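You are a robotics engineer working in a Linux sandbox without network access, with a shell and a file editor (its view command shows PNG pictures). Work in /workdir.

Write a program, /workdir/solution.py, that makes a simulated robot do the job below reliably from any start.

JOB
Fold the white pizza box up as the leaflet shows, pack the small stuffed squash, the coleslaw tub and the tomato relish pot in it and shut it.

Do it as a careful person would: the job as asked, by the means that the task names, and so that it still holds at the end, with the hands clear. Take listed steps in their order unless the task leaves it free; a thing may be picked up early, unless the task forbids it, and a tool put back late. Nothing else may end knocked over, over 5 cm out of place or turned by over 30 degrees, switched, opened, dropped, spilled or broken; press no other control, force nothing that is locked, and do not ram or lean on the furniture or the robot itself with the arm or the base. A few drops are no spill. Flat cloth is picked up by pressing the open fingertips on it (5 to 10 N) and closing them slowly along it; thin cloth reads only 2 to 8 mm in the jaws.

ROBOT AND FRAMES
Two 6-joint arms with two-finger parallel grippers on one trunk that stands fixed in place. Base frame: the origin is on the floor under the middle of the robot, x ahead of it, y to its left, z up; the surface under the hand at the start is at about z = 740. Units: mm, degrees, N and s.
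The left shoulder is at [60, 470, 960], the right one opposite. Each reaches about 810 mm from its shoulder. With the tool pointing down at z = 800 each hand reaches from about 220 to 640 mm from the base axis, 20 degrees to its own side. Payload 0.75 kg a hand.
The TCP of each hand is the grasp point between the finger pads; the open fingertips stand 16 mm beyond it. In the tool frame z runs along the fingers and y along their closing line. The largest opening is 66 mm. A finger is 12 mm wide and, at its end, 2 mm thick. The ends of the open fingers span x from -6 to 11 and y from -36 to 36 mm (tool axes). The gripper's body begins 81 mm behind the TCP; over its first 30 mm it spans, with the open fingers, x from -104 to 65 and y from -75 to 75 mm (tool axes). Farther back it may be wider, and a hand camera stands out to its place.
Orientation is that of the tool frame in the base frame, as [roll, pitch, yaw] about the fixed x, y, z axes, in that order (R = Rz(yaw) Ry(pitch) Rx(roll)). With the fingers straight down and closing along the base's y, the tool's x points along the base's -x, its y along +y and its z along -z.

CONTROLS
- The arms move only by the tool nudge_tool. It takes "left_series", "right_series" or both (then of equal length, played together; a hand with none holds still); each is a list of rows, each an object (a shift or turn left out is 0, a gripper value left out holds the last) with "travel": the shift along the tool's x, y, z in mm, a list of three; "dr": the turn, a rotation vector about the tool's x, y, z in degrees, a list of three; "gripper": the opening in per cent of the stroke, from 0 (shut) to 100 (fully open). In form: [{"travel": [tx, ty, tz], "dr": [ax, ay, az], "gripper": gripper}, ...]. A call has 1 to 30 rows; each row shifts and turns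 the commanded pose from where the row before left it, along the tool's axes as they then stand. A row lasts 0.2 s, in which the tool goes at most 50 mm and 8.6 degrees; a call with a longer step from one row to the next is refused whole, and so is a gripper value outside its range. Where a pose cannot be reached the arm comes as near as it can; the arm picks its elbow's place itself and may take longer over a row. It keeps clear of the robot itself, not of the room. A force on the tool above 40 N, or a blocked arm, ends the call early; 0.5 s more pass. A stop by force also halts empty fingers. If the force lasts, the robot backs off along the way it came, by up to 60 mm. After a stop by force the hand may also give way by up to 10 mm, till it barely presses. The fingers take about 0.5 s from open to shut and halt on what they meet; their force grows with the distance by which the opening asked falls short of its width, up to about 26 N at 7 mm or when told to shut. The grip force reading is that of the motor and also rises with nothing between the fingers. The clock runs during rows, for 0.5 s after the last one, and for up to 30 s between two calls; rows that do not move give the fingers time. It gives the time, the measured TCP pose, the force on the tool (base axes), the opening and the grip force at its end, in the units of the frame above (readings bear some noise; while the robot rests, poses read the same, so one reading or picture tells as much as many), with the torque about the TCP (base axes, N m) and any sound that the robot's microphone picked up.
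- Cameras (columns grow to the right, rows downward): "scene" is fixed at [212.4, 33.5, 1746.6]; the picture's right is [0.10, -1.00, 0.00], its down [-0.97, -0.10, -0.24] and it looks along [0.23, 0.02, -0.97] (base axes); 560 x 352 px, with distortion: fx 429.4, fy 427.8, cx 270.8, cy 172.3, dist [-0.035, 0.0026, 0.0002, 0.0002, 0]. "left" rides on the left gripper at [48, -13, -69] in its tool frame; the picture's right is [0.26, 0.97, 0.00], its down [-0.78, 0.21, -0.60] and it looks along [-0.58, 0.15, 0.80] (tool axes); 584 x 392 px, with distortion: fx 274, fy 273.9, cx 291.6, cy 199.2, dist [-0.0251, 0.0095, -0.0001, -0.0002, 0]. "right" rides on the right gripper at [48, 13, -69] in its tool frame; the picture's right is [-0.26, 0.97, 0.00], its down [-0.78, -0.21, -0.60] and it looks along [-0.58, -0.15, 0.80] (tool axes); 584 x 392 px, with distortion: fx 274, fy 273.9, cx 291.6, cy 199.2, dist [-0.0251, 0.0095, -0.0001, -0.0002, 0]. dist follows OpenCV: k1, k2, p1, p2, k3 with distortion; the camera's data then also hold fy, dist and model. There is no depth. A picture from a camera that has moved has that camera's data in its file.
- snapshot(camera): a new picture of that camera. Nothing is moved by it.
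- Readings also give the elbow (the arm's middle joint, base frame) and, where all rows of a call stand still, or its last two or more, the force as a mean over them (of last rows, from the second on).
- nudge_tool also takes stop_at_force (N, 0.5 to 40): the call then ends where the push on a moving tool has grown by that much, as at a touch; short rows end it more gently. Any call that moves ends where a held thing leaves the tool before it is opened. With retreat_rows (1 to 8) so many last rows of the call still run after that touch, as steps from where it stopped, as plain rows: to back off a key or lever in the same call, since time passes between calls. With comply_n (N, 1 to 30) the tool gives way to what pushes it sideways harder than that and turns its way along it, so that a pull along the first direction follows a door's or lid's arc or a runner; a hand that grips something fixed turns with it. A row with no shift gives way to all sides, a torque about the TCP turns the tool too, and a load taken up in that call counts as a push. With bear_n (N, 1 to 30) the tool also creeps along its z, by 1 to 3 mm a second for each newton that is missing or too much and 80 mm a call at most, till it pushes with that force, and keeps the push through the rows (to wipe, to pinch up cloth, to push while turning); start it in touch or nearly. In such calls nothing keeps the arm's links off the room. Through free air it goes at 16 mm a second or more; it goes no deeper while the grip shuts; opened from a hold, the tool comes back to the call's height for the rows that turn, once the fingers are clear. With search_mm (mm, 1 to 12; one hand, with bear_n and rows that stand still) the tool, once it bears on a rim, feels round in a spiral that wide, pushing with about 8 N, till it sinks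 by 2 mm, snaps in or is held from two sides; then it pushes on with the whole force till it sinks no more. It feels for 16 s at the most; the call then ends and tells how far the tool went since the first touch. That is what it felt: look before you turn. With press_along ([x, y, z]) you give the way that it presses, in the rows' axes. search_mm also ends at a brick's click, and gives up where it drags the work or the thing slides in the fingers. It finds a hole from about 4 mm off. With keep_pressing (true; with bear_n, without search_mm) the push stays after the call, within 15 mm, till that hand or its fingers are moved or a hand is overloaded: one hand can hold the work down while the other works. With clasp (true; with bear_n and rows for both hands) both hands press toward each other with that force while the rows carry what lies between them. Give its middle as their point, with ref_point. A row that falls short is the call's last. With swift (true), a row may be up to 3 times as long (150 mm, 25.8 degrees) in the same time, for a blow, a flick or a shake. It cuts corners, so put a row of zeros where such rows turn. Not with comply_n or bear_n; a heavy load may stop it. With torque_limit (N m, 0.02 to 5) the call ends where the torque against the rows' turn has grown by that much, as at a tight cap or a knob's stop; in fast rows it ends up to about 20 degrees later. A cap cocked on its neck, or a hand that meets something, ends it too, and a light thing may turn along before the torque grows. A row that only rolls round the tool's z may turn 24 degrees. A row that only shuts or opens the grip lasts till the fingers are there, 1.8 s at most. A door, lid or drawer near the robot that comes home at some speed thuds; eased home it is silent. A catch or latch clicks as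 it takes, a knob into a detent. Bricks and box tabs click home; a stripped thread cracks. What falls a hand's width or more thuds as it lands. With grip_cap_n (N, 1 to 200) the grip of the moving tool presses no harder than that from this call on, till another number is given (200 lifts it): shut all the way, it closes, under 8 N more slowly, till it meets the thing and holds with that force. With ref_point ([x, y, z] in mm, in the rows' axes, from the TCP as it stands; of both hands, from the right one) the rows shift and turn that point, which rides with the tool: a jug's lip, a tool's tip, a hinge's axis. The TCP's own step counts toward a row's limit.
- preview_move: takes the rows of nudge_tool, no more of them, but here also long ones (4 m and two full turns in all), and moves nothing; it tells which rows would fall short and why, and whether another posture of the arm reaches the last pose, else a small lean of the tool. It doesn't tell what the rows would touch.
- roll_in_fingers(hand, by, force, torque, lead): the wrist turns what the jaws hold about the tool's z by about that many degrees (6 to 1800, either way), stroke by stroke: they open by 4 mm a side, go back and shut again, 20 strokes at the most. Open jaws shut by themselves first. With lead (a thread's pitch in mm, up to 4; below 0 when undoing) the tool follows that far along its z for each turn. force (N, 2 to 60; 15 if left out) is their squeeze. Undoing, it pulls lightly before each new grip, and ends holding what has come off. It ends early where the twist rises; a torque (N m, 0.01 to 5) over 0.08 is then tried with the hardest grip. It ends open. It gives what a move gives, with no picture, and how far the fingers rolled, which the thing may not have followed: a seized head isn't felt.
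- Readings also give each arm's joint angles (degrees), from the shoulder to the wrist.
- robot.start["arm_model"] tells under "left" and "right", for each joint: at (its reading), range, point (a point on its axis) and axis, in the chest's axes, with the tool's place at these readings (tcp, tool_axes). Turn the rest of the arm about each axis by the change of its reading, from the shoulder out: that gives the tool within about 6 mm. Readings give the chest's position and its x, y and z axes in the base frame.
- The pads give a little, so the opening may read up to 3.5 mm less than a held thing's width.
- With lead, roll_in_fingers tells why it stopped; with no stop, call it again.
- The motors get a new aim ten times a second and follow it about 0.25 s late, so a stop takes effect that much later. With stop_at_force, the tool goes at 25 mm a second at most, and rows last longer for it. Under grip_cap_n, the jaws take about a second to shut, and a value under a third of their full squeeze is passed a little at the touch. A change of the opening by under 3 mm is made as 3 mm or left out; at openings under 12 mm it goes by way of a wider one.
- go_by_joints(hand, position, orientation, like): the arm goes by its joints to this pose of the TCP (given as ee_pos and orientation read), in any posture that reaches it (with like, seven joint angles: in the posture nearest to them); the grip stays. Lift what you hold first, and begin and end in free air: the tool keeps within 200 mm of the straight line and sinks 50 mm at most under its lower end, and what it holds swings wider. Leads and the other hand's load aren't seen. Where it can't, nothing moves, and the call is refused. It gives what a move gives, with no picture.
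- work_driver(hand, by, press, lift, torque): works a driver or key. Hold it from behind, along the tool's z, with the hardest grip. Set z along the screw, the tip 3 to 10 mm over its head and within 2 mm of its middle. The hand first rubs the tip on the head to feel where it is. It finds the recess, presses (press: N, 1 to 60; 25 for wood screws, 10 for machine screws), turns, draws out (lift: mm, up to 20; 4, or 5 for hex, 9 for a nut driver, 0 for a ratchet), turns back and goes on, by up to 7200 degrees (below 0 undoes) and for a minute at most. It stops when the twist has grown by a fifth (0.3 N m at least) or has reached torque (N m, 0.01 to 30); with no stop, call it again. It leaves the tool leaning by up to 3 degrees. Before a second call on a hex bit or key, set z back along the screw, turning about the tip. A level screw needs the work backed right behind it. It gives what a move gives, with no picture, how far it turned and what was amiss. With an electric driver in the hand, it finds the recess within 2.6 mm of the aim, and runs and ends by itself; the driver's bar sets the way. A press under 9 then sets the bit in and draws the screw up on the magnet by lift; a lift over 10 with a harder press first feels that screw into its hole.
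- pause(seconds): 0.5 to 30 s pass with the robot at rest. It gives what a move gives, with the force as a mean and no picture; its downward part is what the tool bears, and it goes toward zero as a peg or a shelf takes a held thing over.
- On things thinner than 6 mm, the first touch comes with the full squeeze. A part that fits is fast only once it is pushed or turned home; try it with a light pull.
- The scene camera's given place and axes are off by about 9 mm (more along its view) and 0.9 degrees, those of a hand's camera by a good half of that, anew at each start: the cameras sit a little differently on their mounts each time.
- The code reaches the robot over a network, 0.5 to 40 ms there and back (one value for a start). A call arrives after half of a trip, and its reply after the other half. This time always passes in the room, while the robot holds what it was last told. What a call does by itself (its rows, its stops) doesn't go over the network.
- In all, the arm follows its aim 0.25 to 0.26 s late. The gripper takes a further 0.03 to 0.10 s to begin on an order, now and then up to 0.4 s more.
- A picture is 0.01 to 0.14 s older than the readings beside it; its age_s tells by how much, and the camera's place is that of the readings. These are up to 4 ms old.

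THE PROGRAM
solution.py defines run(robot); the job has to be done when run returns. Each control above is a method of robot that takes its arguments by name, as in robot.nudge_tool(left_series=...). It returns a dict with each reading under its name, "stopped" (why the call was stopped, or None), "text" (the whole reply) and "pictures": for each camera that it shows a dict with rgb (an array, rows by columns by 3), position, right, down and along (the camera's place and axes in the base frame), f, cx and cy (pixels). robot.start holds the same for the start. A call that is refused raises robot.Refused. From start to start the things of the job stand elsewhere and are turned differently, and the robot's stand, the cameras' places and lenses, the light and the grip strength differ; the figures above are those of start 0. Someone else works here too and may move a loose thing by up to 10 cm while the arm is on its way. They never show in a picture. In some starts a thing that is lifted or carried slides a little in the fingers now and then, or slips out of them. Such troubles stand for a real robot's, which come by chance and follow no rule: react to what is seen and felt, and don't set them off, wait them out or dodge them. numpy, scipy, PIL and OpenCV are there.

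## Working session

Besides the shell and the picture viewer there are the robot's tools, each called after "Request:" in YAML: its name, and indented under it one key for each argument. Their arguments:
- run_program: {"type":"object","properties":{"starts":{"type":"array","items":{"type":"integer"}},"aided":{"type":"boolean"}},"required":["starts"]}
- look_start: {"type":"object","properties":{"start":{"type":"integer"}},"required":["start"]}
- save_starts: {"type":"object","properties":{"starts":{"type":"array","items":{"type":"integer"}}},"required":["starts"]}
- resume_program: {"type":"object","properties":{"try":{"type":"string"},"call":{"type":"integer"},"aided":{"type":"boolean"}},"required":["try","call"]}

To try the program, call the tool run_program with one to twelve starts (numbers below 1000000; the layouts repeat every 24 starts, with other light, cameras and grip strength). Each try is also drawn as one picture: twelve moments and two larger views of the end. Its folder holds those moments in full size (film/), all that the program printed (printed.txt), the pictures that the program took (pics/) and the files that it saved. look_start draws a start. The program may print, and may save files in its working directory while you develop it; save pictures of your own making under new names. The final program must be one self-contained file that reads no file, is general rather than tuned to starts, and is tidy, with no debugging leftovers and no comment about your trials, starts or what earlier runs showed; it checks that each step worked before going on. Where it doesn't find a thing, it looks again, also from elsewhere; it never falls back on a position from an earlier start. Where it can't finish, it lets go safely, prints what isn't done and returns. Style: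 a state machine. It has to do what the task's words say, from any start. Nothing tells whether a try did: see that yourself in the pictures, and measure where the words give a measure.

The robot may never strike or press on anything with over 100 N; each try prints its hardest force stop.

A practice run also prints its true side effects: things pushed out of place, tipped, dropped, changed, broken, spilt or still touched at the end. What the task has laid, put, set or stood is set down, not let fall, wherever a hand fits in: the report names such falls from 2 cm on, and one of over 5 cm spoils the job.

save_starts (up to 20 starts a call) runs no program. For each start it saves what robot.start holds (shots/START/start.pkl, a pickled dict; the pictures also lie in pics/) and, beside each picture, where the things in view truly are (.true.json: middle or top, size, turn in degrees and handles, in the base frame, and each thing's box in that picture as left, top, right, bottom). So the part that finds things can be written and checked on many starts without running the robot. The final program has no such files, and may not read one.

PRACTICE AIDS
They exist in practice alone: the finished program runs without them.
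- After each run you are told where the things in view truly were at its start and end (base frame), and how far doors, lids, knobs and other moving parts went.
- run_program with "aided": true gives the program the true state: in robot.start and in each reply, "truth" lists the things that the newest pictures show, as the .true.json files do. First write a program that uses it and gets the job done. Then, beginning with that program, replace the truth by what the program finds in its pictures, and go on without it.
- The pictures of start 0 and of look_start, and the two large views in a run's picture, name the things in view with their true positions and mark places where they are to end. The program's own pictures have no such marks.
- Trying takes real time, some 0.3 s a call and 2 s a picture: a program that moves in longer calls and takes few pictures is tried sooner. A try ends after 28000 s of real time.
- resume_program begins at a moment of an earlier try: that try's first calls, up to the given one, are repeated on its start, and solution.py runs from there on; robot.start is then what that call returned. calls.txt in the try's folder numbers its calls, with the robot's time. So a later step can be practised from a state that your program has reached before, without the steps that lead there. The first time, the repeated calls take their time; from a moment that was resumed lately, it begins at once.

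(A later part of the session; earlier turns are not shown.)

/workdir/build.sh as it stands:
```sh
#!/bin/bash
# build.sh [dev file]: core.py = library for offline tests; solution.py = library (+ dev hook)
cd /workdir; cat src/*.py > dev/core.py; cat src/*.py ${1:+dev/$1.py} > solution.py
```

```bash
cd /workdir; cat res.py; cat dev/hook.py | cut -c1-260; grep -c "not quite where" runs/{092,093,099,101,105,108}_*/out.txt runs/100_*/printed.txt | grep -v ":0"
```

```text
# res.py RUN_startK:CALL ... [stop=state] [x=devfile]: solution.py that resumes the states saved at those calls
import sys,pickle,zlib,base64,subprocess,glob
opt=dict(a.split('=') for a in sys.argv[1:] if '=' in a); out=[]
for a in sys.argv[1:]:
    if '=' in a: continue
    r,c=a.split(':'); d='runs/'+r; S=[s for s in pickle.load(open(d+'/states.pkl','rb')) if s[0]==int(c)]
    if 'state' in opt: S[-1]=(S[-1][0],opt['state'],*S[-1][2:])
    out.append((S[-1],pickle.load(open(d+'/room.pkl','rb')))); print(d,S[-1][:2])
subprocess.run(['./build.sh','hook'])
open('solution.py','a').write('RESUME=%r\n'%base64.b64encode(zlib.compress(pickle.dumps(out)))+('D.stop=%r\n'%opt['stop'] if 'stop' in opt else '')+'D.more=%s\n'%opt.get('limit',120)+(open('dev/%s.py'%opt['x']).read() if 'x' in opt else ''))


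# ---- dev hook
import pickle, sys, time, zlib, traceback
np.set_printoptions(precision=1,suppress=True,linewidth=250,formatter={'float':lambda v:'%.1f'%v})
_N={'right side':1,'left side':2,'right front ear':3,'left front ear':4,'right back ear':5,'left back ear':6,'front wall':7,'wall top':8,'inner wall':9,'back wall':10,'lid':11,'right lid wing':12,'left lid wing':13,'lid flap':14}
_S='B ns fs nfe ffe nbe fbe fw wt iw bw l nw fwg fl'.split()
class D: at={}; calls=0; truth=None; ang=np.zeros(15); shown=np.zeros(15); t=0; box=None; tilt=0; pics=0; z=0; things={}; states=[]; shots=[]; work=None; stop=None; limit=1150
def log(*a):
    with open('out.txt','a') as f: f.write(' '.join(str(x) for x in a)+'\n')
_print=print
def print(*a): log('PRINT',*a)
def _truth(r):
    for t in r.get('truth') or []:
        n=t['name']
        if n=='white pizza box': D.box=Box(vec(*t['centre'][:2],740),wrap(t['yaw']-180)); D.tilt=t['tilt']; D.z=t['centre'][2]
        elif n[16:] in _N and n.startswith('white'): D.ang[_N[n[16:]]]=t['now']
        elif 'centre' in t: D.things[n]=t
def _tr():
    o=[]
    for i in range(15):
        if abs(D.ang[i]-D.shown[i])>=1.5: o.append('%s=%.0f'%(_S[i],D.ang[i])); D.shown[i]=D.ang[i]
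    for n,t in D.things.items():
        p=vec(*t['centre'],t.get('tilt',0))
        if n in D.at and norm(p-D.at[n])>2: o.append('%s %.0f,%.0f,%.0f t%.0f'%(n.split()[-1],*p)+(' B%s'%D.box.local(p[:3])[:2] if D.box else '')); D.at[n]=p
        D.at.setdefault(n,p)
    if D.box is not None: o.append('box %.0f,%.0f %.0f'%(*D.box.centre[:2],D.box.yaw)+(' z%.0f t%.0f'%(D.z,D.tilt) if D.tilt or D.z>742 else ''))
    return ' '.join(o)
def _who():
    f=sys._getframe(2); o=[]
    while f and len(o)<2:
        if f.f_code.co_name not in('go','move','bear','glide','_go','<genexpr>','<listcomp>','_see'): o.append('%s:%d'%(f.f_code.co_name,f.f_lineno) if not o else f.f_code.co_name)
        f=f.f_back
    return '<'.join(o)
_take0=Body._take
def _take(s,r):
    D.calls+=1; D.t=r['time_s']; _take0(s,r); _truth(r); D.last=r
    if r['stopped']: log('  STOP',r['stopped'][:110])
    for l in r['text'].splitlines():
        if l.startswith('heard') or 'out of reach' in l: log('  ',l[:160])
Body._take=_take
_go0=Body.go
def _go(s,paths,*a,**k):
    ok=_go0(s,paths,*a,**k); o=[]
    for h,w in paths.items():
        b=s.box; tb=D.box or b
        o+=[h.name[0],'e',(h.pose()[0]-h.pose(h.aim.joints)[0])@b.axes,'tip',tb.local(h.tip(w[-1].finger)),'F',h.force@b.axes,'op %.1f/%.0f'%(h.opening,D.last[h.name+'_gripper_force'])]
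    for h in paths: open('joints.txt','a').write(' '.join(['%d %d %d %d'%(D.calls,h.side,ok,bool(k.get('free')))]+['%.3f'%v for v in (*h.aim.joints,*inverse(h.side,*h.aim.sent),*h.joints,*h.aim.play,*h.aim.sag,*h.force)]+[_who()])+'\n')
    log('   %d %s'%(D.calls,_who()),*o,_tr()); return ok
Body.go=_go
def _picture(s,c):
    r=s.robot.snapshot(camera=c); D.calls+=1; D.pics+=1; _truth(r); D.pic=r['pictures'][c]; D.cam=c; return D.pic
Body.picture=_picture
_fit0=Workplace.fit
def _fit(s,view,doubts,shapes=()):
    t0=time.process_time(); f=_fit0(s,view,doubts,shapes)
    D.shots.append(dict(n=D.pics,call=D.calls,cam=D.cam,lens={k:v for k,v in D.pic.items() if k!='rgb'},eye=view.eye,axes=view.axes,pivot=view.pivot,box=tuple(s.box),doubts=doubts,truth=D.box and tuple(D.box._replace(angles=D.ang.copy())))); pickle.dump(D.shot
    if not f: log('  LOOK %d %s FAILED'%(D.pics,D.cam),_tr()); return f
    b=f.box; o=[]
    for i in range(1,15):
        if s.box.doubts[i]>3 or shapes and i>9 or abs(b.angles[i]-D.ang[i])>4: o.append('%s %.0f(%.0f)~%.1f'%(_S[i],b.angles[i],D.ang[i],b.doubts[i]))
    log('  LOOK %d %s %.0f %.2f blur %.1f'%(D.pics,D.cam,f.score,f.share,f.blur),'moved',s.box.local(b.centre)[:2],'%.1f'%(b.yaw-s.box.yaw),*(['err',D.box.local(b.centre)[:2],'%.1f'%(b.yaw-D.box.yaw)] if D.box else []),'rise %.1f'%(f.view.pivot-view.pivot)[2],
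    return f
Workplace.fit=_fit
_note0=Workplace.note
def _note(s,view,item):
    r=_note0(s,view,item); t=[t for n,t in D.things.items() if item.food.name in n]
    D.spots.append(dict(n=D.pics,cam=D.cam,lens={k:v for k,v in D.pic.items() if k!='rgb'},eye=view.eye,axes=view.axes,pivot=view.pivot,food=item.food.name,foot=item.foot,heading=item.heading,truth=t)); pickle.dump(D.spots,open('spots.pkl','wb'))
    log('  SPOT %d %s %s %.2f'%(D.pics,D.cam,item.food.name,item.score),item.foot,'%.0f'%item.heading,'level',r and r.foot[2],*(['err',item.foot[:2]-t[0]['centre'][:2],'%.0f'%((item.heading-t[0]['yaw'])%180-90)] if t else [])); return r
Workplace.note=_note; D.spots=[]
_cal0=Hand.calibrate
def _cal(s,si,box,known):
    log('  CAL',s.name,[('%.0f %.2f %.1f'%(f.score,f.share,f.blur)) for _,f in si],s.camera[0]); b=_cal0(s,si,box,known)
    log('  offsets',s.offsets,s.shift,'res',[np.round(b.at(*f.box.local(f.view.pivot))-s.pose(j)[0],1).tolist() for j,f in si],'err',D.box and D.box.local(b.centre),D.box and b.yaw-D.box.yaw); return b
Hand.calibrate=_cal
_choose0=Workplace.choose
def _choose(s,tasks,later=()):
    t0=time.process_time(); st=_choose0(s,tasks,later)
    if not st: log(' NOSTEP',type(tasks[0][0]).__name__); return st
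    log(' STEP',type(st).__name__,{k:(_S[v.panel] if k=='crease' else v) for k,v in vars(st).items() if k in('crease','finger','corner','middle','x','pick','place','wing')},'margin %.0f'%st.margin(s,Places.of(s.box))[0],'at',s.box.centre[:2],'%.0f'%s.box.yaw,'
Workplace.choose=_choose
for _c in (Drag,Slide):
    def _wrap(f):
        def g(s,work,path): log(' CARRY',type(s).__name__,s.way.point,work.box.centre[:2],'%.0f'%work.box.yaw,'->',path[-1].centre[:2],'%.0f'%path[-1].yaw); return f(s,work,path)
        return g
    _c.carry=_wrap(_c.carry)
def _state(name,f):
    def g(s):
        log('== %s call %d t %.0f cpu %.0f'%(name,D.calls,D.t,time.process_time()),'angles',' '.join('%s=%.0f'%(_S[i],a) for i,a in enumerate(s.work.box.angles) if a>3))
        w=s.work; r,room=w.robot,w.room; w.robot=w.room=None
        if room is not None and not getattr(D,'room',0): D.room=1; pickle.dump(vars(room),open('room.pkl','wb'))
        D.states.append((D.calls,name,_plain(s),D.ang.copy())); w.robot,w.room=r,room; pickle.dump(D.states,open('states.pkl','wb'))
        if name==D.stop or D.calls>D.limit: return 'done'
        return f(s)
    return g
def _plain(o):
    if isinstance(o,(Job,Workplace,Hand)): return ('obj',type(o).__name__,{k:_plain(v) for k,v in vars(o).items() if k!='hands'})
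    if isinstance(o,tuple) and hasattr(o,'_fields'): return ('nt',type(o).__name__,[_plain(v) for v in o])
    if isinstance(o,dict): return ('dict','',[(_plain(k),_plain(v)) for k,v in o.items()])
    return copy.deepcopy(o)
def _unplain(o):
    if isinstance(o,tuple) and len(o)==3 and isinstance(o[0],str):
        if o[0]=='dict': return {_unplain(k):_unplain(v) for k,v in o[2]}
        c=globals()[o[1]]
        if o[0]=='nt': return c(*map(_unplain,o[2]))
        x=c.__new__(c); vars(x).update({k:_unplain(v) for k,v in o[2].items()}); return x
    if isinstance(o,dict): return {k:_unplain(v) for k,v in o.items()}
    return o
for _n,_f in list(vars(Job).items()):
    if callable(_f) and _f.__code__.co_argcount==1 and not _n.startswith('_') and _n not in ('locked',): setattr(Job,_n,_state(_n,_f))
RESUME=None
def run(robot):
    _truth(robot.start)
    try:
        if RESUME:
            import base64
            (D.calls,name,st,D.ang),room=min(pickle.loads(zlib.decompress(base64.b64decode(RESUME))),key=lambda r:norm(_unplain(r[0][2]).work.right.reading[0]-robot.start['right_ee_pos'])); D.limit=D.calls+D.more; old=_unplain(st); job=Job(robot); w=old.work
            w.robot=robot; w.hands={-1:w.left,1:w.right}; w.room=Room.__new__(Room); w.room.give=0; vars(w.room).update(room)
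            for k,v in vars(job.work).items(): vars(w).setdefault(k,v)
            job.work=w; job.run(name)
        else: Job(robot).run()
    except Exception: log(traceback.format_exc())
    log('END call %d t %.0f cpu %.0f'%(D.calls,D.t,time.process_time()),' '.join('%s=%.0f'%(_S[i],a) for i,a in enumerate(D.ang) if a>3))
runs/099_start20/out.txt:1
runs/101_start22/out.txt:1
runs/108_start116/out.txt:1
runs/108_start119/out.txt:1
```

```bash
cd /workdir; sed -n '/^class Way/,$p' src/b_arm.py | head -330; grep -n "squash" runs/108_start99/out.txt | tail -8 | cut -c1-200
```

```text
class Way(NamedTuple):
    """A waypoint: where a fingertip is to be, and how the hand stands and pushes there."""
    point: np.ndarray
    axes: np.ndarray
    width: float = OPEN
    finger: int = 0
    push: np.ndarray = NOWHERE
    grip: float = None  # the opening to ask for, where it is less than the width held

    def tcp(self):
        return self.point - self.axes @ fingertip(self.finger, self.width)

    def shifted(self, by):
        return self._replace(point=self.point + by)

    def placed(self, box):
        """This waypoint of the box's frame in the room."""
        return self._replace(point=box.at(*self.point), axes=box.axes @ self.axes, push=box.axes @ self.push)


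def forward(side, joints):
    q = np.moveaxis(joints, -1, 0)
    waist = about(2, side * q[0])
    elbow = SHOULDER[side] + UPPER_ARM * (waist @ about(1, q[1] + ELBOW_OFFSET))[..., 2]
    forearm = waist @ about(1, q[1] + q[2])
    axes = forearm @ about(2, side * q[3]) @ about(1, q[4]) @ about(2, side * q[5])
    return elbow + FOREARM * forearm[..., 2] + HAND_LENGTH * axes[..., 2], axes


def inverse(side, tcp, axes):
    """Joint angles for a pose or an array of poses; out of reach, the elbow comes out straight."""
    wrist = tcp - HAND_LENGTH * axes[..., 2] - SHOULDER[side]
    waist = atand(wrist[..., 1], wrist[..., 0])
    c = np.clip((norm(wrist) ** 2 - UPPER_ARM ** 2 - FOREARM ** 2) / (2 * UPPER_ARM * FOREARM), -1, 1)
    bend = np.degrees(np.arccos(c))
    upper = atand(norm(wrist[..., :2]), wrist[..., 2]) - atand(FOREARM * sind(bend), UPPER_ARM + FOREARM * c)
    m = np.swapaxes(about(2, waist) @ about(1, upper + bend), -1, -2) @ axes
    return np.stack([side * waist, upper - ELBOW_OFFSET, bend + ELBOW_OFFSET,
                     side * atand(m[..., 1, 2], m[..., 0, 2]),
                     np.degrees(np.arccos(np.clip(m[..., 2, 2], -1, 1))),
                     side * atand(m[..., 2, 1], -m[..., 2, 0])], -1)


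def sag(side, q, push):
    """How far the joints must be driven on for the fingertips to push with this force."""
    tcp = forward(side, q)[0]
    levers = np.array([forward(side, q + step)[0] - tcp for step in np.eye(6) * .01])
    return COMPLIANCE * (levers @ push) / 1000 / np.radians(.01)


class Aim(NamedTuple):
    """What a hand has been told."""
    joints: np.ndarray
    sent: tuple
    width: float
    grip: float
    play: np.ndarray = np.zeros(6)
    sag: np.ndarray = np.zeros(6)
    push: np.ndarray = NOWHERE


class Hand:
    """One arm: its readings, its calibration and the rows that take it along waypoints."""

    def __init__(self, name, reading):
        self.name = name
        self.side = 1 if name == "right" else -1
        self.camera = nominal_mount(self.side)
        self.offsets, self.shift = np.zeros(6), NOWHERE
        self.calibrated = False
        self.amends, self.twist = NOWHERE, np.eye(3)  # what the last picture or touch adds to the calibration
        self.caution = 0  # reach that is given up after moves have fallen short
        self.read(reading)
        self.restart()

    def read(self, reading):
        self.reading = (vec(*reading[self.name + "_ee_pos"]),
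                        Rotation.from_euler("xyz", reading[self.name + "_orientation"], degrees=True).as_matrix())
        self.opening, self.squeeze = reading[self.name + "_opening"], reading[self.name + "_gripper_force"]
        self.force = vec(*reading[self.name + "_contact_force"])
        self.joints = inverse(self.side, *self.reading)

    def restart(self):
        """After a stop the robot takes the measured pose as its command."""
        self.aim = Aim(self.joints, self.reading, self.opening, self.opening)
        self.bias, self.bias_known = np.zeros(6), np.zeros(6, bool)

    def pose(self, joints=None):
        tcp, axes = forward(self.side, (self.joints if joints is None else joints) + self.offsets)
        return tcp + self.shift + self.amends, self.twist @ axes

    def solve(self, tcp, axes):
        return inverse(self.side, tcp - self.shift - self.amends, self.twist.T @ axes) - self.offsets

    def spare(self, tcps, axes):
        """About how many mm the joints have to spare along a row of poses, or along each of many rows."""
        q = self.solve(tcps, axes)
        read_tcps, read_axes = forward(self.side, q)
        spare = np.minimum(np.minimum(q - JOINT_LOW, JOINT_HIGH - q) * [3, 6, 1.7, 2, 2, 2],
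                           off_platform(read_tcps[..., None, :] + HULL @ np.swapaxes(read_axes, -1, -2)).min(-1)[..., None] - 2)
        wrist = q[..., 4] * np.exp(1j * np.radians(q[..., 3]))  # it must not pass through straight between two poses
        bend = np.abs(wrist[..., :-1, None] + np.diff(wrist)[..., None] * [.25, .5, .75]).min((-2, -1), initial=90)
        flips = np.abs(np.diff(q, axis=-2)).max((-2, -1), initial=0) > 150
        return np.minimum(spare.min((-2, -1)), 4 * (bend - JOINT_LOW[4])) - self.caution - 500 * flips

    def within_reach(self, way):
        """The waypoint, drawn toward the shoulder as far as the arm's length demands."""
        inward = unit((SHOULDER[self.side] - way.point) * [1, 1, 0])
        nearer = (way.shifted(inward * by) for by in range(0, 150, 6))
        return next((near for near in nearer if self.solve(near.tcp(), near.axes)[2] > JOINT_LOW[2] + 2), way)

    def raised(self, by):
        """The hand has turned out to be so much higher than was thought."""
        self.amends = self.amends + Z * by

    def tip(self, finger=0, joints=None):
        tcp, axes = self.pose(joints)
        return tcp + axes @ fingertip(finger, self.opening)

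    def here(self):
        """The present aim as a waypoint."""
        tcp, axes = self.pose(self.aim.joints)
        return Way(tcp + axes @ fingertip(0, self.aim.width), axes, self.aim.width,
                   grip=self.aim.grip if self.aim.grip < self.aim.width - 3 else None)

    def calibrate(self, sightings, box, known):
        """Fit the joints' offsets to pairs of joint readings and fits of a box that lay still. Returns that box.

        Unless its place is known, it is taken to lie where the readings put it on average.
        """
        relative = [(fit.box.local(fit.view.pivot), fit.box.axes.T @ fit.view.axes @ self.camera[1].T, 1 / max(fit.blur, 1.5))
                    for _, fit in sightings]
        read = np.mean([forward(self.side, joints)[0] for joints, _ in sightings], 0)

        def misfit(x):
            there, poses = box.moved(x[9:11], x[11]), [forward(self.side, joints + x[:6]) for joints, _ in sightings]
            errors = [weight * np.append(there.at(*tcp) - pose[0] - x[6:9], 3 * rotvec(there.axes @ axes @ pose[1].T))
                      for (tcp, axes, weight), pose in zip(relative, poses)]
            away = np.mean([tcp for tcp, _ in poses], 0) + x[6:9] - read
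            return np.concatenate([*errors, x[:6] / [1.5, 3, 3, 3, 3, 4], x[6:9] / 20, x[9:] * [1, 1, 4] if known else away[:2]])

        result = least_squares(misfit, np.zeros(12), loss="soft_l1", f_scale=1.5)
        if np.sqrt(np.mean(result.fun[:6 * len(sightings)] ** 2)) > 2.5:
            raise Setback(f"the {self.name} camera's pictures disagree")
        self.offsets, self.shift, self.calibrated = result.x[:6], result.x[6:9], True
        self.amends, self.twist = NOWHERE, np.eye(3)
        return box.moved(result.x[9:11], result.x[11])

    def learn_bias(self, gain=.6):
        """At rest in free air, what the joints lag by beyond their play is added to later commands."""
        if norm(self.force) < 9:
            lag, taken_up = inverse(self.side, *self.aim.sent) - self.joints - self.bias, np.abs(self.aim.play) > .95 * BACKLASH
            play = np.where(taken_up, self.aim.play, np.clip(lag, -BACKLASH, BACKLASH))
            self.bias = self.bias + np.where(self.bias_known, gain, 1) * (lag - play)
            self.bias_known = self.bias_known | taken_up
            self.shed_creep()

    def shed_creep(self):
        """To keep up a push, the robot shifts its command in height. That shift holds in any posture, unlike the joints' lag."""
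        tcp, axes = forward(self.side, self.joints + self.bias)
        crept = Z * (tcp - self.reading[0])[2]
        self.bias = inverse(self.side, tcp - crept, axes) - self.joints
        self.aim = self.aim._replace(sent=(self.aim.sent[0] - crept, self.aim.sent[1]))

    def close_in(self):
        """Have the next row drive the joints through their play to the aim."""
        self.learn_bias(1)
        short = self.aim.joints - self.joints
        self.aim = self.aim._replace(play=np.where(np.abs(short) > BACKLASH / 6 + .03, np.sign(short) * BACKLASH, self.aim.play))

    def settle(self, push):
        """Take the pose that the hand has got to as its aim, and what it was told beyond that as this push."""
        self.aim = self.aim._replace(joints=self.joints, width=self.opening, push=push, sag=sag(self.side, self.joints, push))
        self.bias = inverse(self.side, *self.aim.sent) - self.joints - self.aim.play - self.aim.sag

    def rows(self, ways, step, swing):
        """Rows for the waypoints, each with the aim that holds after it."""
        aim, due, rows = self.aim, self.aim.grip, []
        for way in ways:
            start, (tcp, axes) = aim, self.pose(aim.joints)
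            spin, point = rotvec(axes.T @ way.axes), tcp + axes @ fingertip(way.finger, aim.width)
            loaded = np.any(way.push) or np.any(aim.push)
            count = max(norm(way.tcp() - tcp) / step, norm(spin) / swing, norm(way.push - aim.push) / 7,
                        abs(way.width - aim.width) / (11 if loaded else OPEN), 1)
            count = int(np.ceil(count - 1e-6))
            for u in np.arange(1, count + 1) / count:
                target = Way(point + u * (way.point - point), axes @ turn(spin * u),
                             start.width + u * (way.width - start.width), way.finger,
                             (1 - u) * start.push + u * way.push)
                row, aim = self._row(aim, target)
                aim = self._with_grip(row, aim, due if way.grip is None else way.grip, 3)
                due = target.width if way.grip is None else way.grip
                rows.append((row, aim))
        row = {"travel": [0, 0, 0]}
        aim = self._with_grip(row, aim, due, 2)
        return rows + [(row, aim)] * ("gripper" in row)

    def _row(self, aim, way):
        """One row, with the joints' play and sag under the push added to the command."""
        q = self.solve(way.tcp(), way.axes)
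        beyond = np.maximum(JOINT_LOW - q, q - JOINT_HIGH)
        if np.any((beyond > 0) & (beyond > np.maximum(JOINT_LOW - aim.joints, aim.joints - JOINT_HIGH) + .2)):
            raise Setback(f"the {self.name} arm does not reach there")
        give = sag(self.side, q, way.push) if np.any(way.push) else np.zeros(6)
        play = np.clip(aim.play + 1.5 * (q - aim.joints), -BACKLASH, BACKLASH)
        play = np.clip(play + 1.5 * (give - aim.sag), -BACKLASH, BACKLASH)
        tcp, axes = forward(self.side, q + give + play + self.bias)
        sent_tcp, sent_axes = aim.sent
        travel, spin = sent_axes.T @ (tcp - sent_tcp), rotvec(sent_axes.T @ axes)
        excess = max(1, norm(spin) / 8.5, norm(travel) / 49)
        travel, spin = travel / excess, spin / excess
        sent = sent_tcp + sent_axes @ travel, sent_axes @ turn(spin)
        return {"travel": travel.tolist(), "dr": spin.tolist()}, Aim(q, sent, way.width, aim.grip, play, give, way.push)

    @staticmethod
    def _with_grip(row, aim, opening, least):
        opening = OPEN if opening > OPEN - 3.5 else max(opening, 0)
        if abs(opening - aim.grip) < least:
            return aim
        row["gripper"] = float(100 * opening / OPEN)
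        return aim._replace(grip=opening)


class Body:
    """Both hands and the robot's calls."""

    def __init__(self, robot):
        self.robot = robot
        self.left, self.right = Hand("left", robot.start), Hand("right", robot.start)
        self.hands = {-1: self.left, 1: self.right}
        self.heard, self.overloaded = "", False

    def _take(self, reply):
        for hand in self.hands.values():
            hand.read(reply)
        self.overloaded = "force" in (reply["stopped"] or "")
        self.heard += "".join(line for line in reply["text"].splitlines() if line.startswith("heard"))

    def wait(self, seconds):
        self._take(self.robot.pause(seconds=seconds))

    def picture(self, camera):
        return self.robot.snapshot(camera=camera)["pictures"][camera]

    def go(self, paths, step=35, swing=8, free=False, **options):
        """Take each hand along its waypoints; tells whether the move ran to its end."""
        series = {hand: hand.rows(ways, step, swing) for hand, ways in paths.items()}
        length = max(map(len, series.values()))
        for rows in series.values():
            rows += [({"travel": [0, 0, 0]}, rows[-1][1])] * (length - len(rows))
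        for first in range(0, length, 30):
            parts = {hand: rows[first:first + 30] for hand, rows in series.items()}
            reply = self.robot.nudge_tool(**{hand.name + "_series": [row for row, _ in rows]
                                             for hand, rows in parts.items()}, **options)
            self._take(reply)
            for hand, rows in parts.items():
                hand.aim = rows[-1][1]
            fell_short = "out of reach" in reply["text"]
            if reply["stopped"] or fell_short:
                for hand in parts:
                    hand.restart()
                    hand.caution += 4 * fell_short
                if fell_short:
                    raise Setback("a move fell short")
                return False
        if free:
            for hand in series:
                hand.learn_bias()
        return True

    def move(self, hand, ways, **options):
        return self.go({hand: ways}, **options)

    def bear(self, hand, ways, each=3, **options):
        """Waypoints under load, a few to a call, with the robot keeping up the downward push."""
        for first in range(0, len(ways), each):
            part = ways[first:first + each]
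            press = -part[-1].push[2]
            keep = {"bear_n": float(press - 4), "press_along": (-part[len(part) // 2].axes[2]).tolist()}
            if not self.move(hand, part, swing=6, **(keep if press >= 18 and hand.aim.push[2] < -12 else {}), **options):
                return False
        return True

    def glide(self, hand, ways, **options):
        """A move through free air, which nothing should stop."""
        if not self.move(hand, ways, free=True, **options):
            raise Setback(f"the {hand.name} hand met something")

    def home_in(self, hand, ways, within=1.5, **options):
        """Glide along the waypoints and take out what the hand then stands beside the last one."""
        self.glide(hand, ways, **options)
        for _ in range(2):
            if norm((hand.pose()[0] - ways[-1].tcp()) * [1, 1, .5]) > within and norm(hand.force) < 9:
                hand.close_in()
                self.move(hand, ways[-1:])

    def route(self, hand, way, height):
        """Waypoints up to a height above the table, over by the joints, and down to the waypoint."""
        start = hand.here()
        ends = [hand.within_reach(w.shifted(Z * max(0, TABLE + height - w.point[2]))) for w in (start, way)]
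        first, last = (np.clip(hand.solve(w.tcp(), w.axes), JOINT_LOW + 1, JOINT_HIGH - 1) for w in ends)
        ways = []
        for u in np.linspace(0, 1, int(np.abs(last - first).max() / 20) + 2):
            tcp, axes = hand.pose(first + u * (last - first))
            point = tcp + axes @ fingertip(0, 0)
            point[2] = max(point[2], min(ends[0].point[2], ends[1].point[2]) - 5)
            ways.append(hand.within_reach(start._replace(point=point, axes=axes)))
        return ways + [way]

    def travel(self, hand, way, height=80):
        if norm(hand.tip(way.finger) - way.point) > 60:
            hand.amends, hand.twist = NOWHERE, np.eye(3)
        self.glide(hand, self.route(hand, way, height) + [way], step=45)

    def park(self, hands, height):
        """Draw hands back in front of their shoulders, clear of the work and of the scene camera's view."""
        spots = {hand: Way(vec(330, -540 * hand.side, 990), lean(0, 0)) for hand in hands}
        paths = {hand: self.route(hand, way, height) for hand, way in spots.items() if norm(hand.tip() - way.point) > 40}
        if paths and not self.go(paths, step=45, free=True):
            raise Setback("a hand met something")

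    def let_go(self):
        """Open the hands that are down at the work and draw them up out of it."""
        for hand in self.hands.values():
            way = hand.here()._replace(grip=None)
            if way.point[2] < TABLE + 230:
                opened = way._replace(width=min(OPEN, hand.opening + 25))
                back = opened.shifted(-30 * way.axes[:, 2])
                try:
                    self.move(hand, [opened, opened, back, back.shifted(Z * 70), back.shifted(Z * 70)._replace(width=OPEN)], step=20)
755:   666 set_down:2260<carry_out l e [-1.1 1.0 -2.8] tip [-46.7 -3.0 16.6] F [-5.2 5.7 1.1] op 65.5/0 squash 318,-24,766 t63 B[-47.5 -8.2] box 366,-20 -5
766:   675 carry:1104<g r e [-1.4 2.5 -0.8] tip [-101.0 42.2 28.2] F [-3.8 -5.9 0.4] op 1.8/31 squash 365,-83,766 t58 B[-49.5 -8.6] tub 446,-133,762 t0 B[38.6 27.6] pot 392,-173,758 t0 B[39.2 -39.6] b
785:   693 both:1982<lay_in l e [3.3 1.9 5.3] tip [-93.5 1.4 125.3] F [2.2 -1.0 -1.4] op 0.0/24 r e [-8.9 1.6 -0.1] tip [96.9 7.8 119.7] F [3.5 -4.3 2.7] op 0.0/24 nw=92 fwg=93 squash 366,-78,766 t58 
787:   695 both:1982<lay_in l e [2.0 -1.7 5.9] tip [-92.9 19.1 111.8] F [0.7 -1.0 -2.8] op 0.0/24 r e [-3.2 1.6 -0.4] tip [97.1 25.8 105.3] F [6.2 -4.9 2.7] op 0.0/24 l=45 squash 366,-81,766 t58 B[-49
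790:   698 both:1982<bring_down l e [1.9 -1.4 11.3] tip [-90.3 39.4 89.5] F [-6.7 -0.1 0.3] op 0.0/24 r e [-3.4 2.9 0.7] tip [99.6 43.7 78.6] F [5.4 -4.1 2.7] op 0.0/25 l=49 nw=94 squash 365,-79,767 t
810:   715 carry_out:2054<step r e [-0.8 3.1 19.0] tip [0.4 54.2 70.8] F [2.1 -8.0 22.4] op 0.0/24 l=82 squash 367,-77,766 t58 B[-49.5 -8.6] tub 449,-128,762 t0 B[40.0 27.8] pot 394,-168,758 t0 B[40.0
813:   718 carry_out:2057<step r e [-1.0 3.7 18.5] tip [0.2 54.9 70.4] F [0.3 -5.4 29.6] op 0.0/24 squash 368,-77,766 t56 B[-48.9 -7.7] box 403,-112 -54
816:   722 withdraw:1354<carry_out r e [0.3 -0.0 -1.8] tip [0.5 57.6 134.9] F [-0.1 1.2 -1.5] op 66.0/0 fbe=90 bw=88 l=95 fwg=88 squash 365,-80,761 t0 B[-49.3 -4.9] tub 444,-133,762 t0 B[40.0 27.8] po
```

```bash
cd /workdir; sed -n 1,235p src/g_fold.py
```

```text
# ---------------------------------------------------------------- folding

class Crease(NamedTuple):
    """How a panel is bent up. Card springs back by about half, so it is bent well past where it is to rest."""
    panel: int
    length: float
    places: tuple  # along the crease
    rest: float  # the least angle at which it has to stay
    goal: float  # of a stroke
    hold: float = 0
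    sweep: tuple = ()  # goal, radius and hold of the stroke that folds a panel over once it stands
    beside: tuple = ()
    first: tuple = (30, 12)  # tilt and squeeze of the first stroke, in which only friction holds the edge
    squeeze: float = 9


FRONT_EARS = (NEAR_FRONT_EAR, FAR_FRONT_EAR)
SIDE_CREASES = [Crease(side, 48.6, (0, -45, 45), 79, 132, 0, (165, 30, 8), (EARS[sx, -1], EARS[sx, 1]))
                for sx, side in SIDES.items()]
# Squeezed harder, the roll buckles at the inner wall's crease instead.
ROLL_CREASE = Crease(TOP, 53, (-10, 15), 71, 135, 2, (150, 28, 3), (INNER, *FRONT_EARS), (44, 8), 8)
# The stroke that takes the front wall upright has to begin from well up.
WALL_CREASE = Crease(FRONT, 51, (-10, 15), 25, 66, beside=(TOP, INNER, NEAR_SIDE, FAR_SIDE, *FRONT_EARS))
UPRIGHT_CREASE = WALL_CREASE._replace(rest=43, goal=86, hold=22)
LID_CREASES = [*(Crease(wing, 40.2, (0, -25, 25), 41, 88, 5) for wing in WINGS.values()),
               Crease(FLAP, 40.5, (0, -45, 45), 95, 125, 0, (178, 27, 3.5))]


class Stroke(Step):
    """The open fingers straddle a crease: the inner one holds the card down, the outer one takes the panel's edge up."""
    PRESS, STEEPEST, DEEPEST = 25, 47, 46
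    ASIDE, LOW = 6, 20  # a panel that looks lower than this may be lying flat

    def __init__(self, crease, along, finger):
        panel = PANELS[crease.panel]
        self.crease, self.finger = crease, finger
        self.out, self.axis = panel.out, np.cross(panel.out, Z)
        self.middle = panel.crease + along * self.axis + Z * CARD / 2
        self.inset = 14  # of the inner fingertip, from the crease
        self.keys, self.spots = {1: [self.way(-7, OPEN, aside=self.ASIDE / 2)]}, [self.middle + self.out * (crease.length + 5)]
        self.inset = 40
        self.keys[1] += [self.way(0, OPEN, up=75), self.way(24, 50), self.way(self.STEEPEST, 40)]

    @classmethod
    def options(cls, crease):
        return [cls(crease, along, finger) for along in crease.places for finger in (1, -1)]

    def way(self, tilt, width, press=0, up=0, aside=0, grip=None):
        return Way(self.middle + self.out * (aside - self.inset) + Z * up, turn(self.axis * tilt) @ frame(-Z, self.out * self.finger),
                   width, -self.finger, -Z * press - self.out * 2 * (press > 20), grip)

    def widest(self, rest):
        """The inset at which the outer finger just clears the edge of a panel at this angle."""
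        return OPEN - self.crease.length * (1 if rest < self.LOW else cosd(rest) - .1 * sind(rest))

    def span(self, angle, tilt):
        """The opening with the panel at this angle and its edge on the outer finger, which tapers."""
        length, inset = self.crease.length, self.inset
        height = length * sind(angle - tilt) - inset * sind(tilt)
        return inset * cosd(tilt) + length * cosd(angle - tilt) - .1 * height + CARD / 2 * abs(sind(angle - tilt))

    def carried(self, rest, tilt):
        """The panel's angle if its edge stays where it first met the outer finger."""
        return tilt + np.degrees(np.arcsin(np.minimum(1, self.inset * sind(tilt) / self.crease.length + sind(rest))))

    def carry_out(self, work):
        hand, crease = work.right, self.crease
        self.inset = min(self.widest(work.box.angles[crease.panel]) - 4, self.DEEPEST)
        work.approach(hand, self.way(0, OPEN, up=work.ceiling(), aside=self.ASIDE))
        level = self.land(work)
        rest = work.box.angles[crease.panel]
        if crease.sweep and rest > 52:
            reached = self.sweep(work, *crease.sweep)
            for ear in set(crease.beside) & set(EARS.values()) if crease in SIDE_CREASES else ():
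                work.box = work.box.bent(ear, -9, 5)  # splayed by the floor
        else:
            reached = self.bend(work, rest, level)
        self.straighten(work, rest)
        work.expect(crease.panel, max(rest, .58 * (reached - 8)), crease.beside)
        work.withdraw(hand, [self.way(3, OPEN), self.way(3, OPEN, up=5, aside=-4),
                             self.way(0, OPEN, up=work.ceiling() + 10, aside=-4)], [crease.panel])
        if work.box.angles[crease.panel] < min(rest + 3, crease.rest):
            raise Setback("the card did not come up")

    def land(self, work):
        """Set the inner fingertip down and check where; returns the tilt at which the stroke begins."""
        hand, aside = work.right, self.ASIDE
        for _ in range(3):
            rest = work.box.angles[self.crease.panel]
            self.inset = min(self.widest(rest) - 4, self.DEEPEST)
            if rest < self.LOW:
                work.home_in(hand, work.placed([self.way(-2, OPEN, up=16, aside=aside), self.way(-7, OPEN, up=11)]))
                level = self.rock(work)
            else:
                work.home_in(hand, work.placed([self.way(0, OPEN, up=10, aside=aside), self.way(0, OPEN, up=6)]))
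                work.touch(hand, self.way(0, OPEN, 16))
                work.see(hand, [HELD])
                level = 0
            self.inset = (self.middle - work.box.local(hand.tip(-self.finger))) @ self.out
            if 4 < self.inset < self.widest(work.box.angles[self.crease.panel]) + 1 and (rest >= self.LOW or level < -.6):
                return self.load(work, level, rest < self.LOW)
            work.move(hand, work.placed([self.way(0, OPEN), self.way(0, OPEN, up=10)]))
            aside = 0
        raise Setback("the fingers do not come down across the crease")

    def rock(self, work):
        """Touch the table with the outer fingertip and the card with the inner; returns the tilt at which both touch."""
        hand = work.right
        work.bear(hand, work.placed([self.way(-7, OPEN, up=5), self.way(-7, OPEN, 20, up=5)]))
        on_table = hand.joints
        work.bear(hand, work.placed([self.way(1, OPEN, 20)]))
        hand.raised(TABLE + CARD - hand.tip(-self.finger)[2])
        work.see(hand, [HELD])
        return np.degrees((hand.tip(self.finger, on_table)[2] - hand.tip(-self.finger)[2]) / OPEN)

    def tilt(self, work):
        along = work.right.pose()[1][:, 2] @ work.box.axes
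        return atand(along @ self.out, -along[2])

    def load(self, work, level, flat):
        """Bear on the card, with the outer fingertip right down if the panel is flat; returns the tilt to ask for."""
        asked = level
        work.bear(work.right, work.placed([self.way(asked, OPEN, self.PRESS)]))
        for _ in range(2):
            if flat and self.tilt(work) > level + .4:
                asked -= min(self.tilt(work) - level, 1.5)
                work.bear(work.right, work.placed([self.way(asked, OPEN, self.PRESS)]))
        return asked

    def bend(self, work, rest, level):
        """Pinch the edge and lean inward about the inner fingertip; returns about how far the panel got."""
        hand, goal = work.right, self.crease.goal
        steepest, squeeze = self.crease.first if rest < 7 else (self.STEEPEST, self.crease.squeeze)
        tilts, slack = np.arange(10, steepest + 1), np.clip(self.inset, 6, 11)
        top = tilts[min(np.searchsorted(self.carried(rest, tilts), goal), len(tilts) - 1)]
        ways = []
        for tilt in np.linspace(level, top, 10):
            angle = min(goal, self.carried(rest, tilt), tilt + max(45, rest + (goal - top - rest) * tilt / top))
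            width = self.span(angle, tilt)
            ways.append(self.way(tilt, width - 2 * bool(ways), self.PRESS, grip=max(width - slack, self.span(goal, tilt) - 3)))
        work.bear(hand, work.placed(ways[:1] * 3), grip_cap_n=squeeze * (1 + .1 * min(work.setbacks, 2)))
        went_on = work.bear(hand, work.placed(ways[1:4]))
        if rest < self.LOW and hand.squeeze < 2:
            return rest  # the edge has slipped from the finger
        if not (went_on and work.bear(hand, work.placed(ways[4:]))):
            return (rest + angle) / 2
        if goal > 100 and angle > top + 42:
            widths = np.linspace(hand.opening, self.span(goal, top), 5)[[1, 2, 3, 4, 4]]
            work.move(hand, work.placed([self.way(top, width, self.PRESS) for width in widths]), swing=6, grip_cap_n=14)
            angle = goal
        if self.crease.hold and angle > goal - 10:
            work.wait(self.crease.hold)
        return angle

    def sweep(self, work, goal, radius, hold):
        """Fold a standing panel over with the outer fingertip on its face."""
        poses = [(15, 62), (28, 54)]
        for angle in np.linspace(110, goal, 6):
            out, up = self.inset + radius * cosd(angle) + 2.4 * sind(angle), radius * sind(angle) - 2.4 * cosd(angle) - 1.4
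            poses.append((min(self.STEEPEST, atand(up, out)), np.hypot(out, up)))
        if work.bear(work.right, work.placed([self.way(*pose, self.PRESS - 2) for pose in poses]), grip_cap_n=200):
            work.wait(hold)
            work.move(work.right, work.placed([self.way(tilt, width + 3, 18) for tilt, width in poses[-2:0:-1]]))
        return goal

    def straighten(self, work, rest):
        """Let the panel spring back and stand the hand upright again, still holding the card down."""
        hand = work.right
        top, width = max(self.tilt(work), 1), hand.opening
        ways = [self.way(top, width, 20, grip=width + 4)]
        for share in np.linspace(1, 0, int(top / 8) + 2)[1:]:
            ways.append(self.way(top * share, OPEN - max(0, 62 - width) * share ** (4 if rest < 7 else 1.4), 18))
        work.move(hand, work.placed(ways))


class WallStroke(Stroke):
    """The front wall is raised by its top corner. Once it is upright, the inner finger eases the roll back open a little."""
    STEEPEST, ASIDE = 45, 12

    def bend(self, work, rest, level):
        reached, hand = super().bend(work, rest, level), work.right
        for side in SIDES.values():
            work.box = work.box.bent(side, min(work.box.angles[side], 78), 5)  # the ears ride up on the wall
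        if reached > 76:
            ways = work.placed([self.way(tilt, self.span(reached + 2 * (tilt < 20), tilt), self.PRESS)
                                for tilt in (40, 33, 26, 19, 12, 6, 3)])
            if work.bear(hand, ways[:4], each=2, grip_cap_n=10) and work.bear(hand, ways[4:], each=2, grip_cap_n=14):
                work.wait(8)
            work.box = work.box.bent(TOP, 64, 5)
        return reached


class Orbit(Step):
    """One fingertip holds the floor down near a corner while the other goes round it and pushes the ear in, low down.

    Places are given from the corner: along the flat ear, inward, and with a lean that keeps the finger off the ear's top.
    """
    ANCHOR, PRESS, HOLD, REST, LEAST = (-30, 25), 23, 3, 66, 54
    PATH = [(12, -26, 6), (29, -4, 14), (30, 4, 14), (29, 12, 14), (25.5, 20, 12), (20, 26.5, 9), (12.5, 32, 6),
            (4, 35, 3), (-5.5, 36, 0), (-16, 33.5, 0)]
    BACK = [(-5.5, 36, 0), (4, 36, 0), (22, 25, 0)]

    def __init__(self, corner, finger):
        self.corner, self.finger = corner, finger
        self.keys = {1: [self.way(self.PATH[0], up=75)] + [self.way(place) for place in self.PATH[:2] + self.PATH[3::3]]}
        self.spots = [self.keys[1][1].point]

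    @classmethod
    def options(cls, corner):
        return [cls(corner, finger) for finger in (1, -1)]

    def way(self, place, press=0, up=0):
        (sx, sy), (along, inward, leaning) = self.corner, place
        anchor = vec(sx * (SIDE_X - self.ANCHOR[1]), sy * (EAR_Y + self.ANCHOR[0]), CARD)
        span = vec(-sx * (inward - self.ANCHOR[1]), sy * (along - self.ANCHOR[0]), 0)
        closing, onward = unit(span), sx * sy * np.cross(Z, unit(span))
        if np.cross(self.finger * closing, -Z) @ onward < 0:
            leaning *= 1.6
        axes = turn(np.cross(closing, Z) * 4.5) @ frame(onward * sind(leaning) - Z * cosd(leaning), self.finger * closing)
        return Way(anchor + Z * (up + 5 * sind(leaning)), axes, min(OPEN, norm(span)), -self.finger, -Z * press)

    def carry_out(self, work):
        hand, ear, first, last = work.right, EARS[self.corner], self.PATH[0], self.BACK[-1]
        work.approach(hand, self.way(first, up=work.ceiling()))
        work.home_in(hand, work.placed([self.way(first, up=8)]))
        work.touch(hand, self.way(first, 16))
        if work.move(hand, work.placed([self.way(place, self.PRESS) for place in self.PATH]), grip_cap_n=200):
            work.wait(self.HOLD)
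        work.move(hand, work.placed([self.way(place, self.PRESS - 4) for place in self.BACK]))
        work.expect(ear, self.REST, [SIDES[self.corner[0]]])
        above = self.way(last, up=work.ceiling())
        work.withdraw(hand, [self.way(last), above, above._replace(width=OPEN)], [ear])
```

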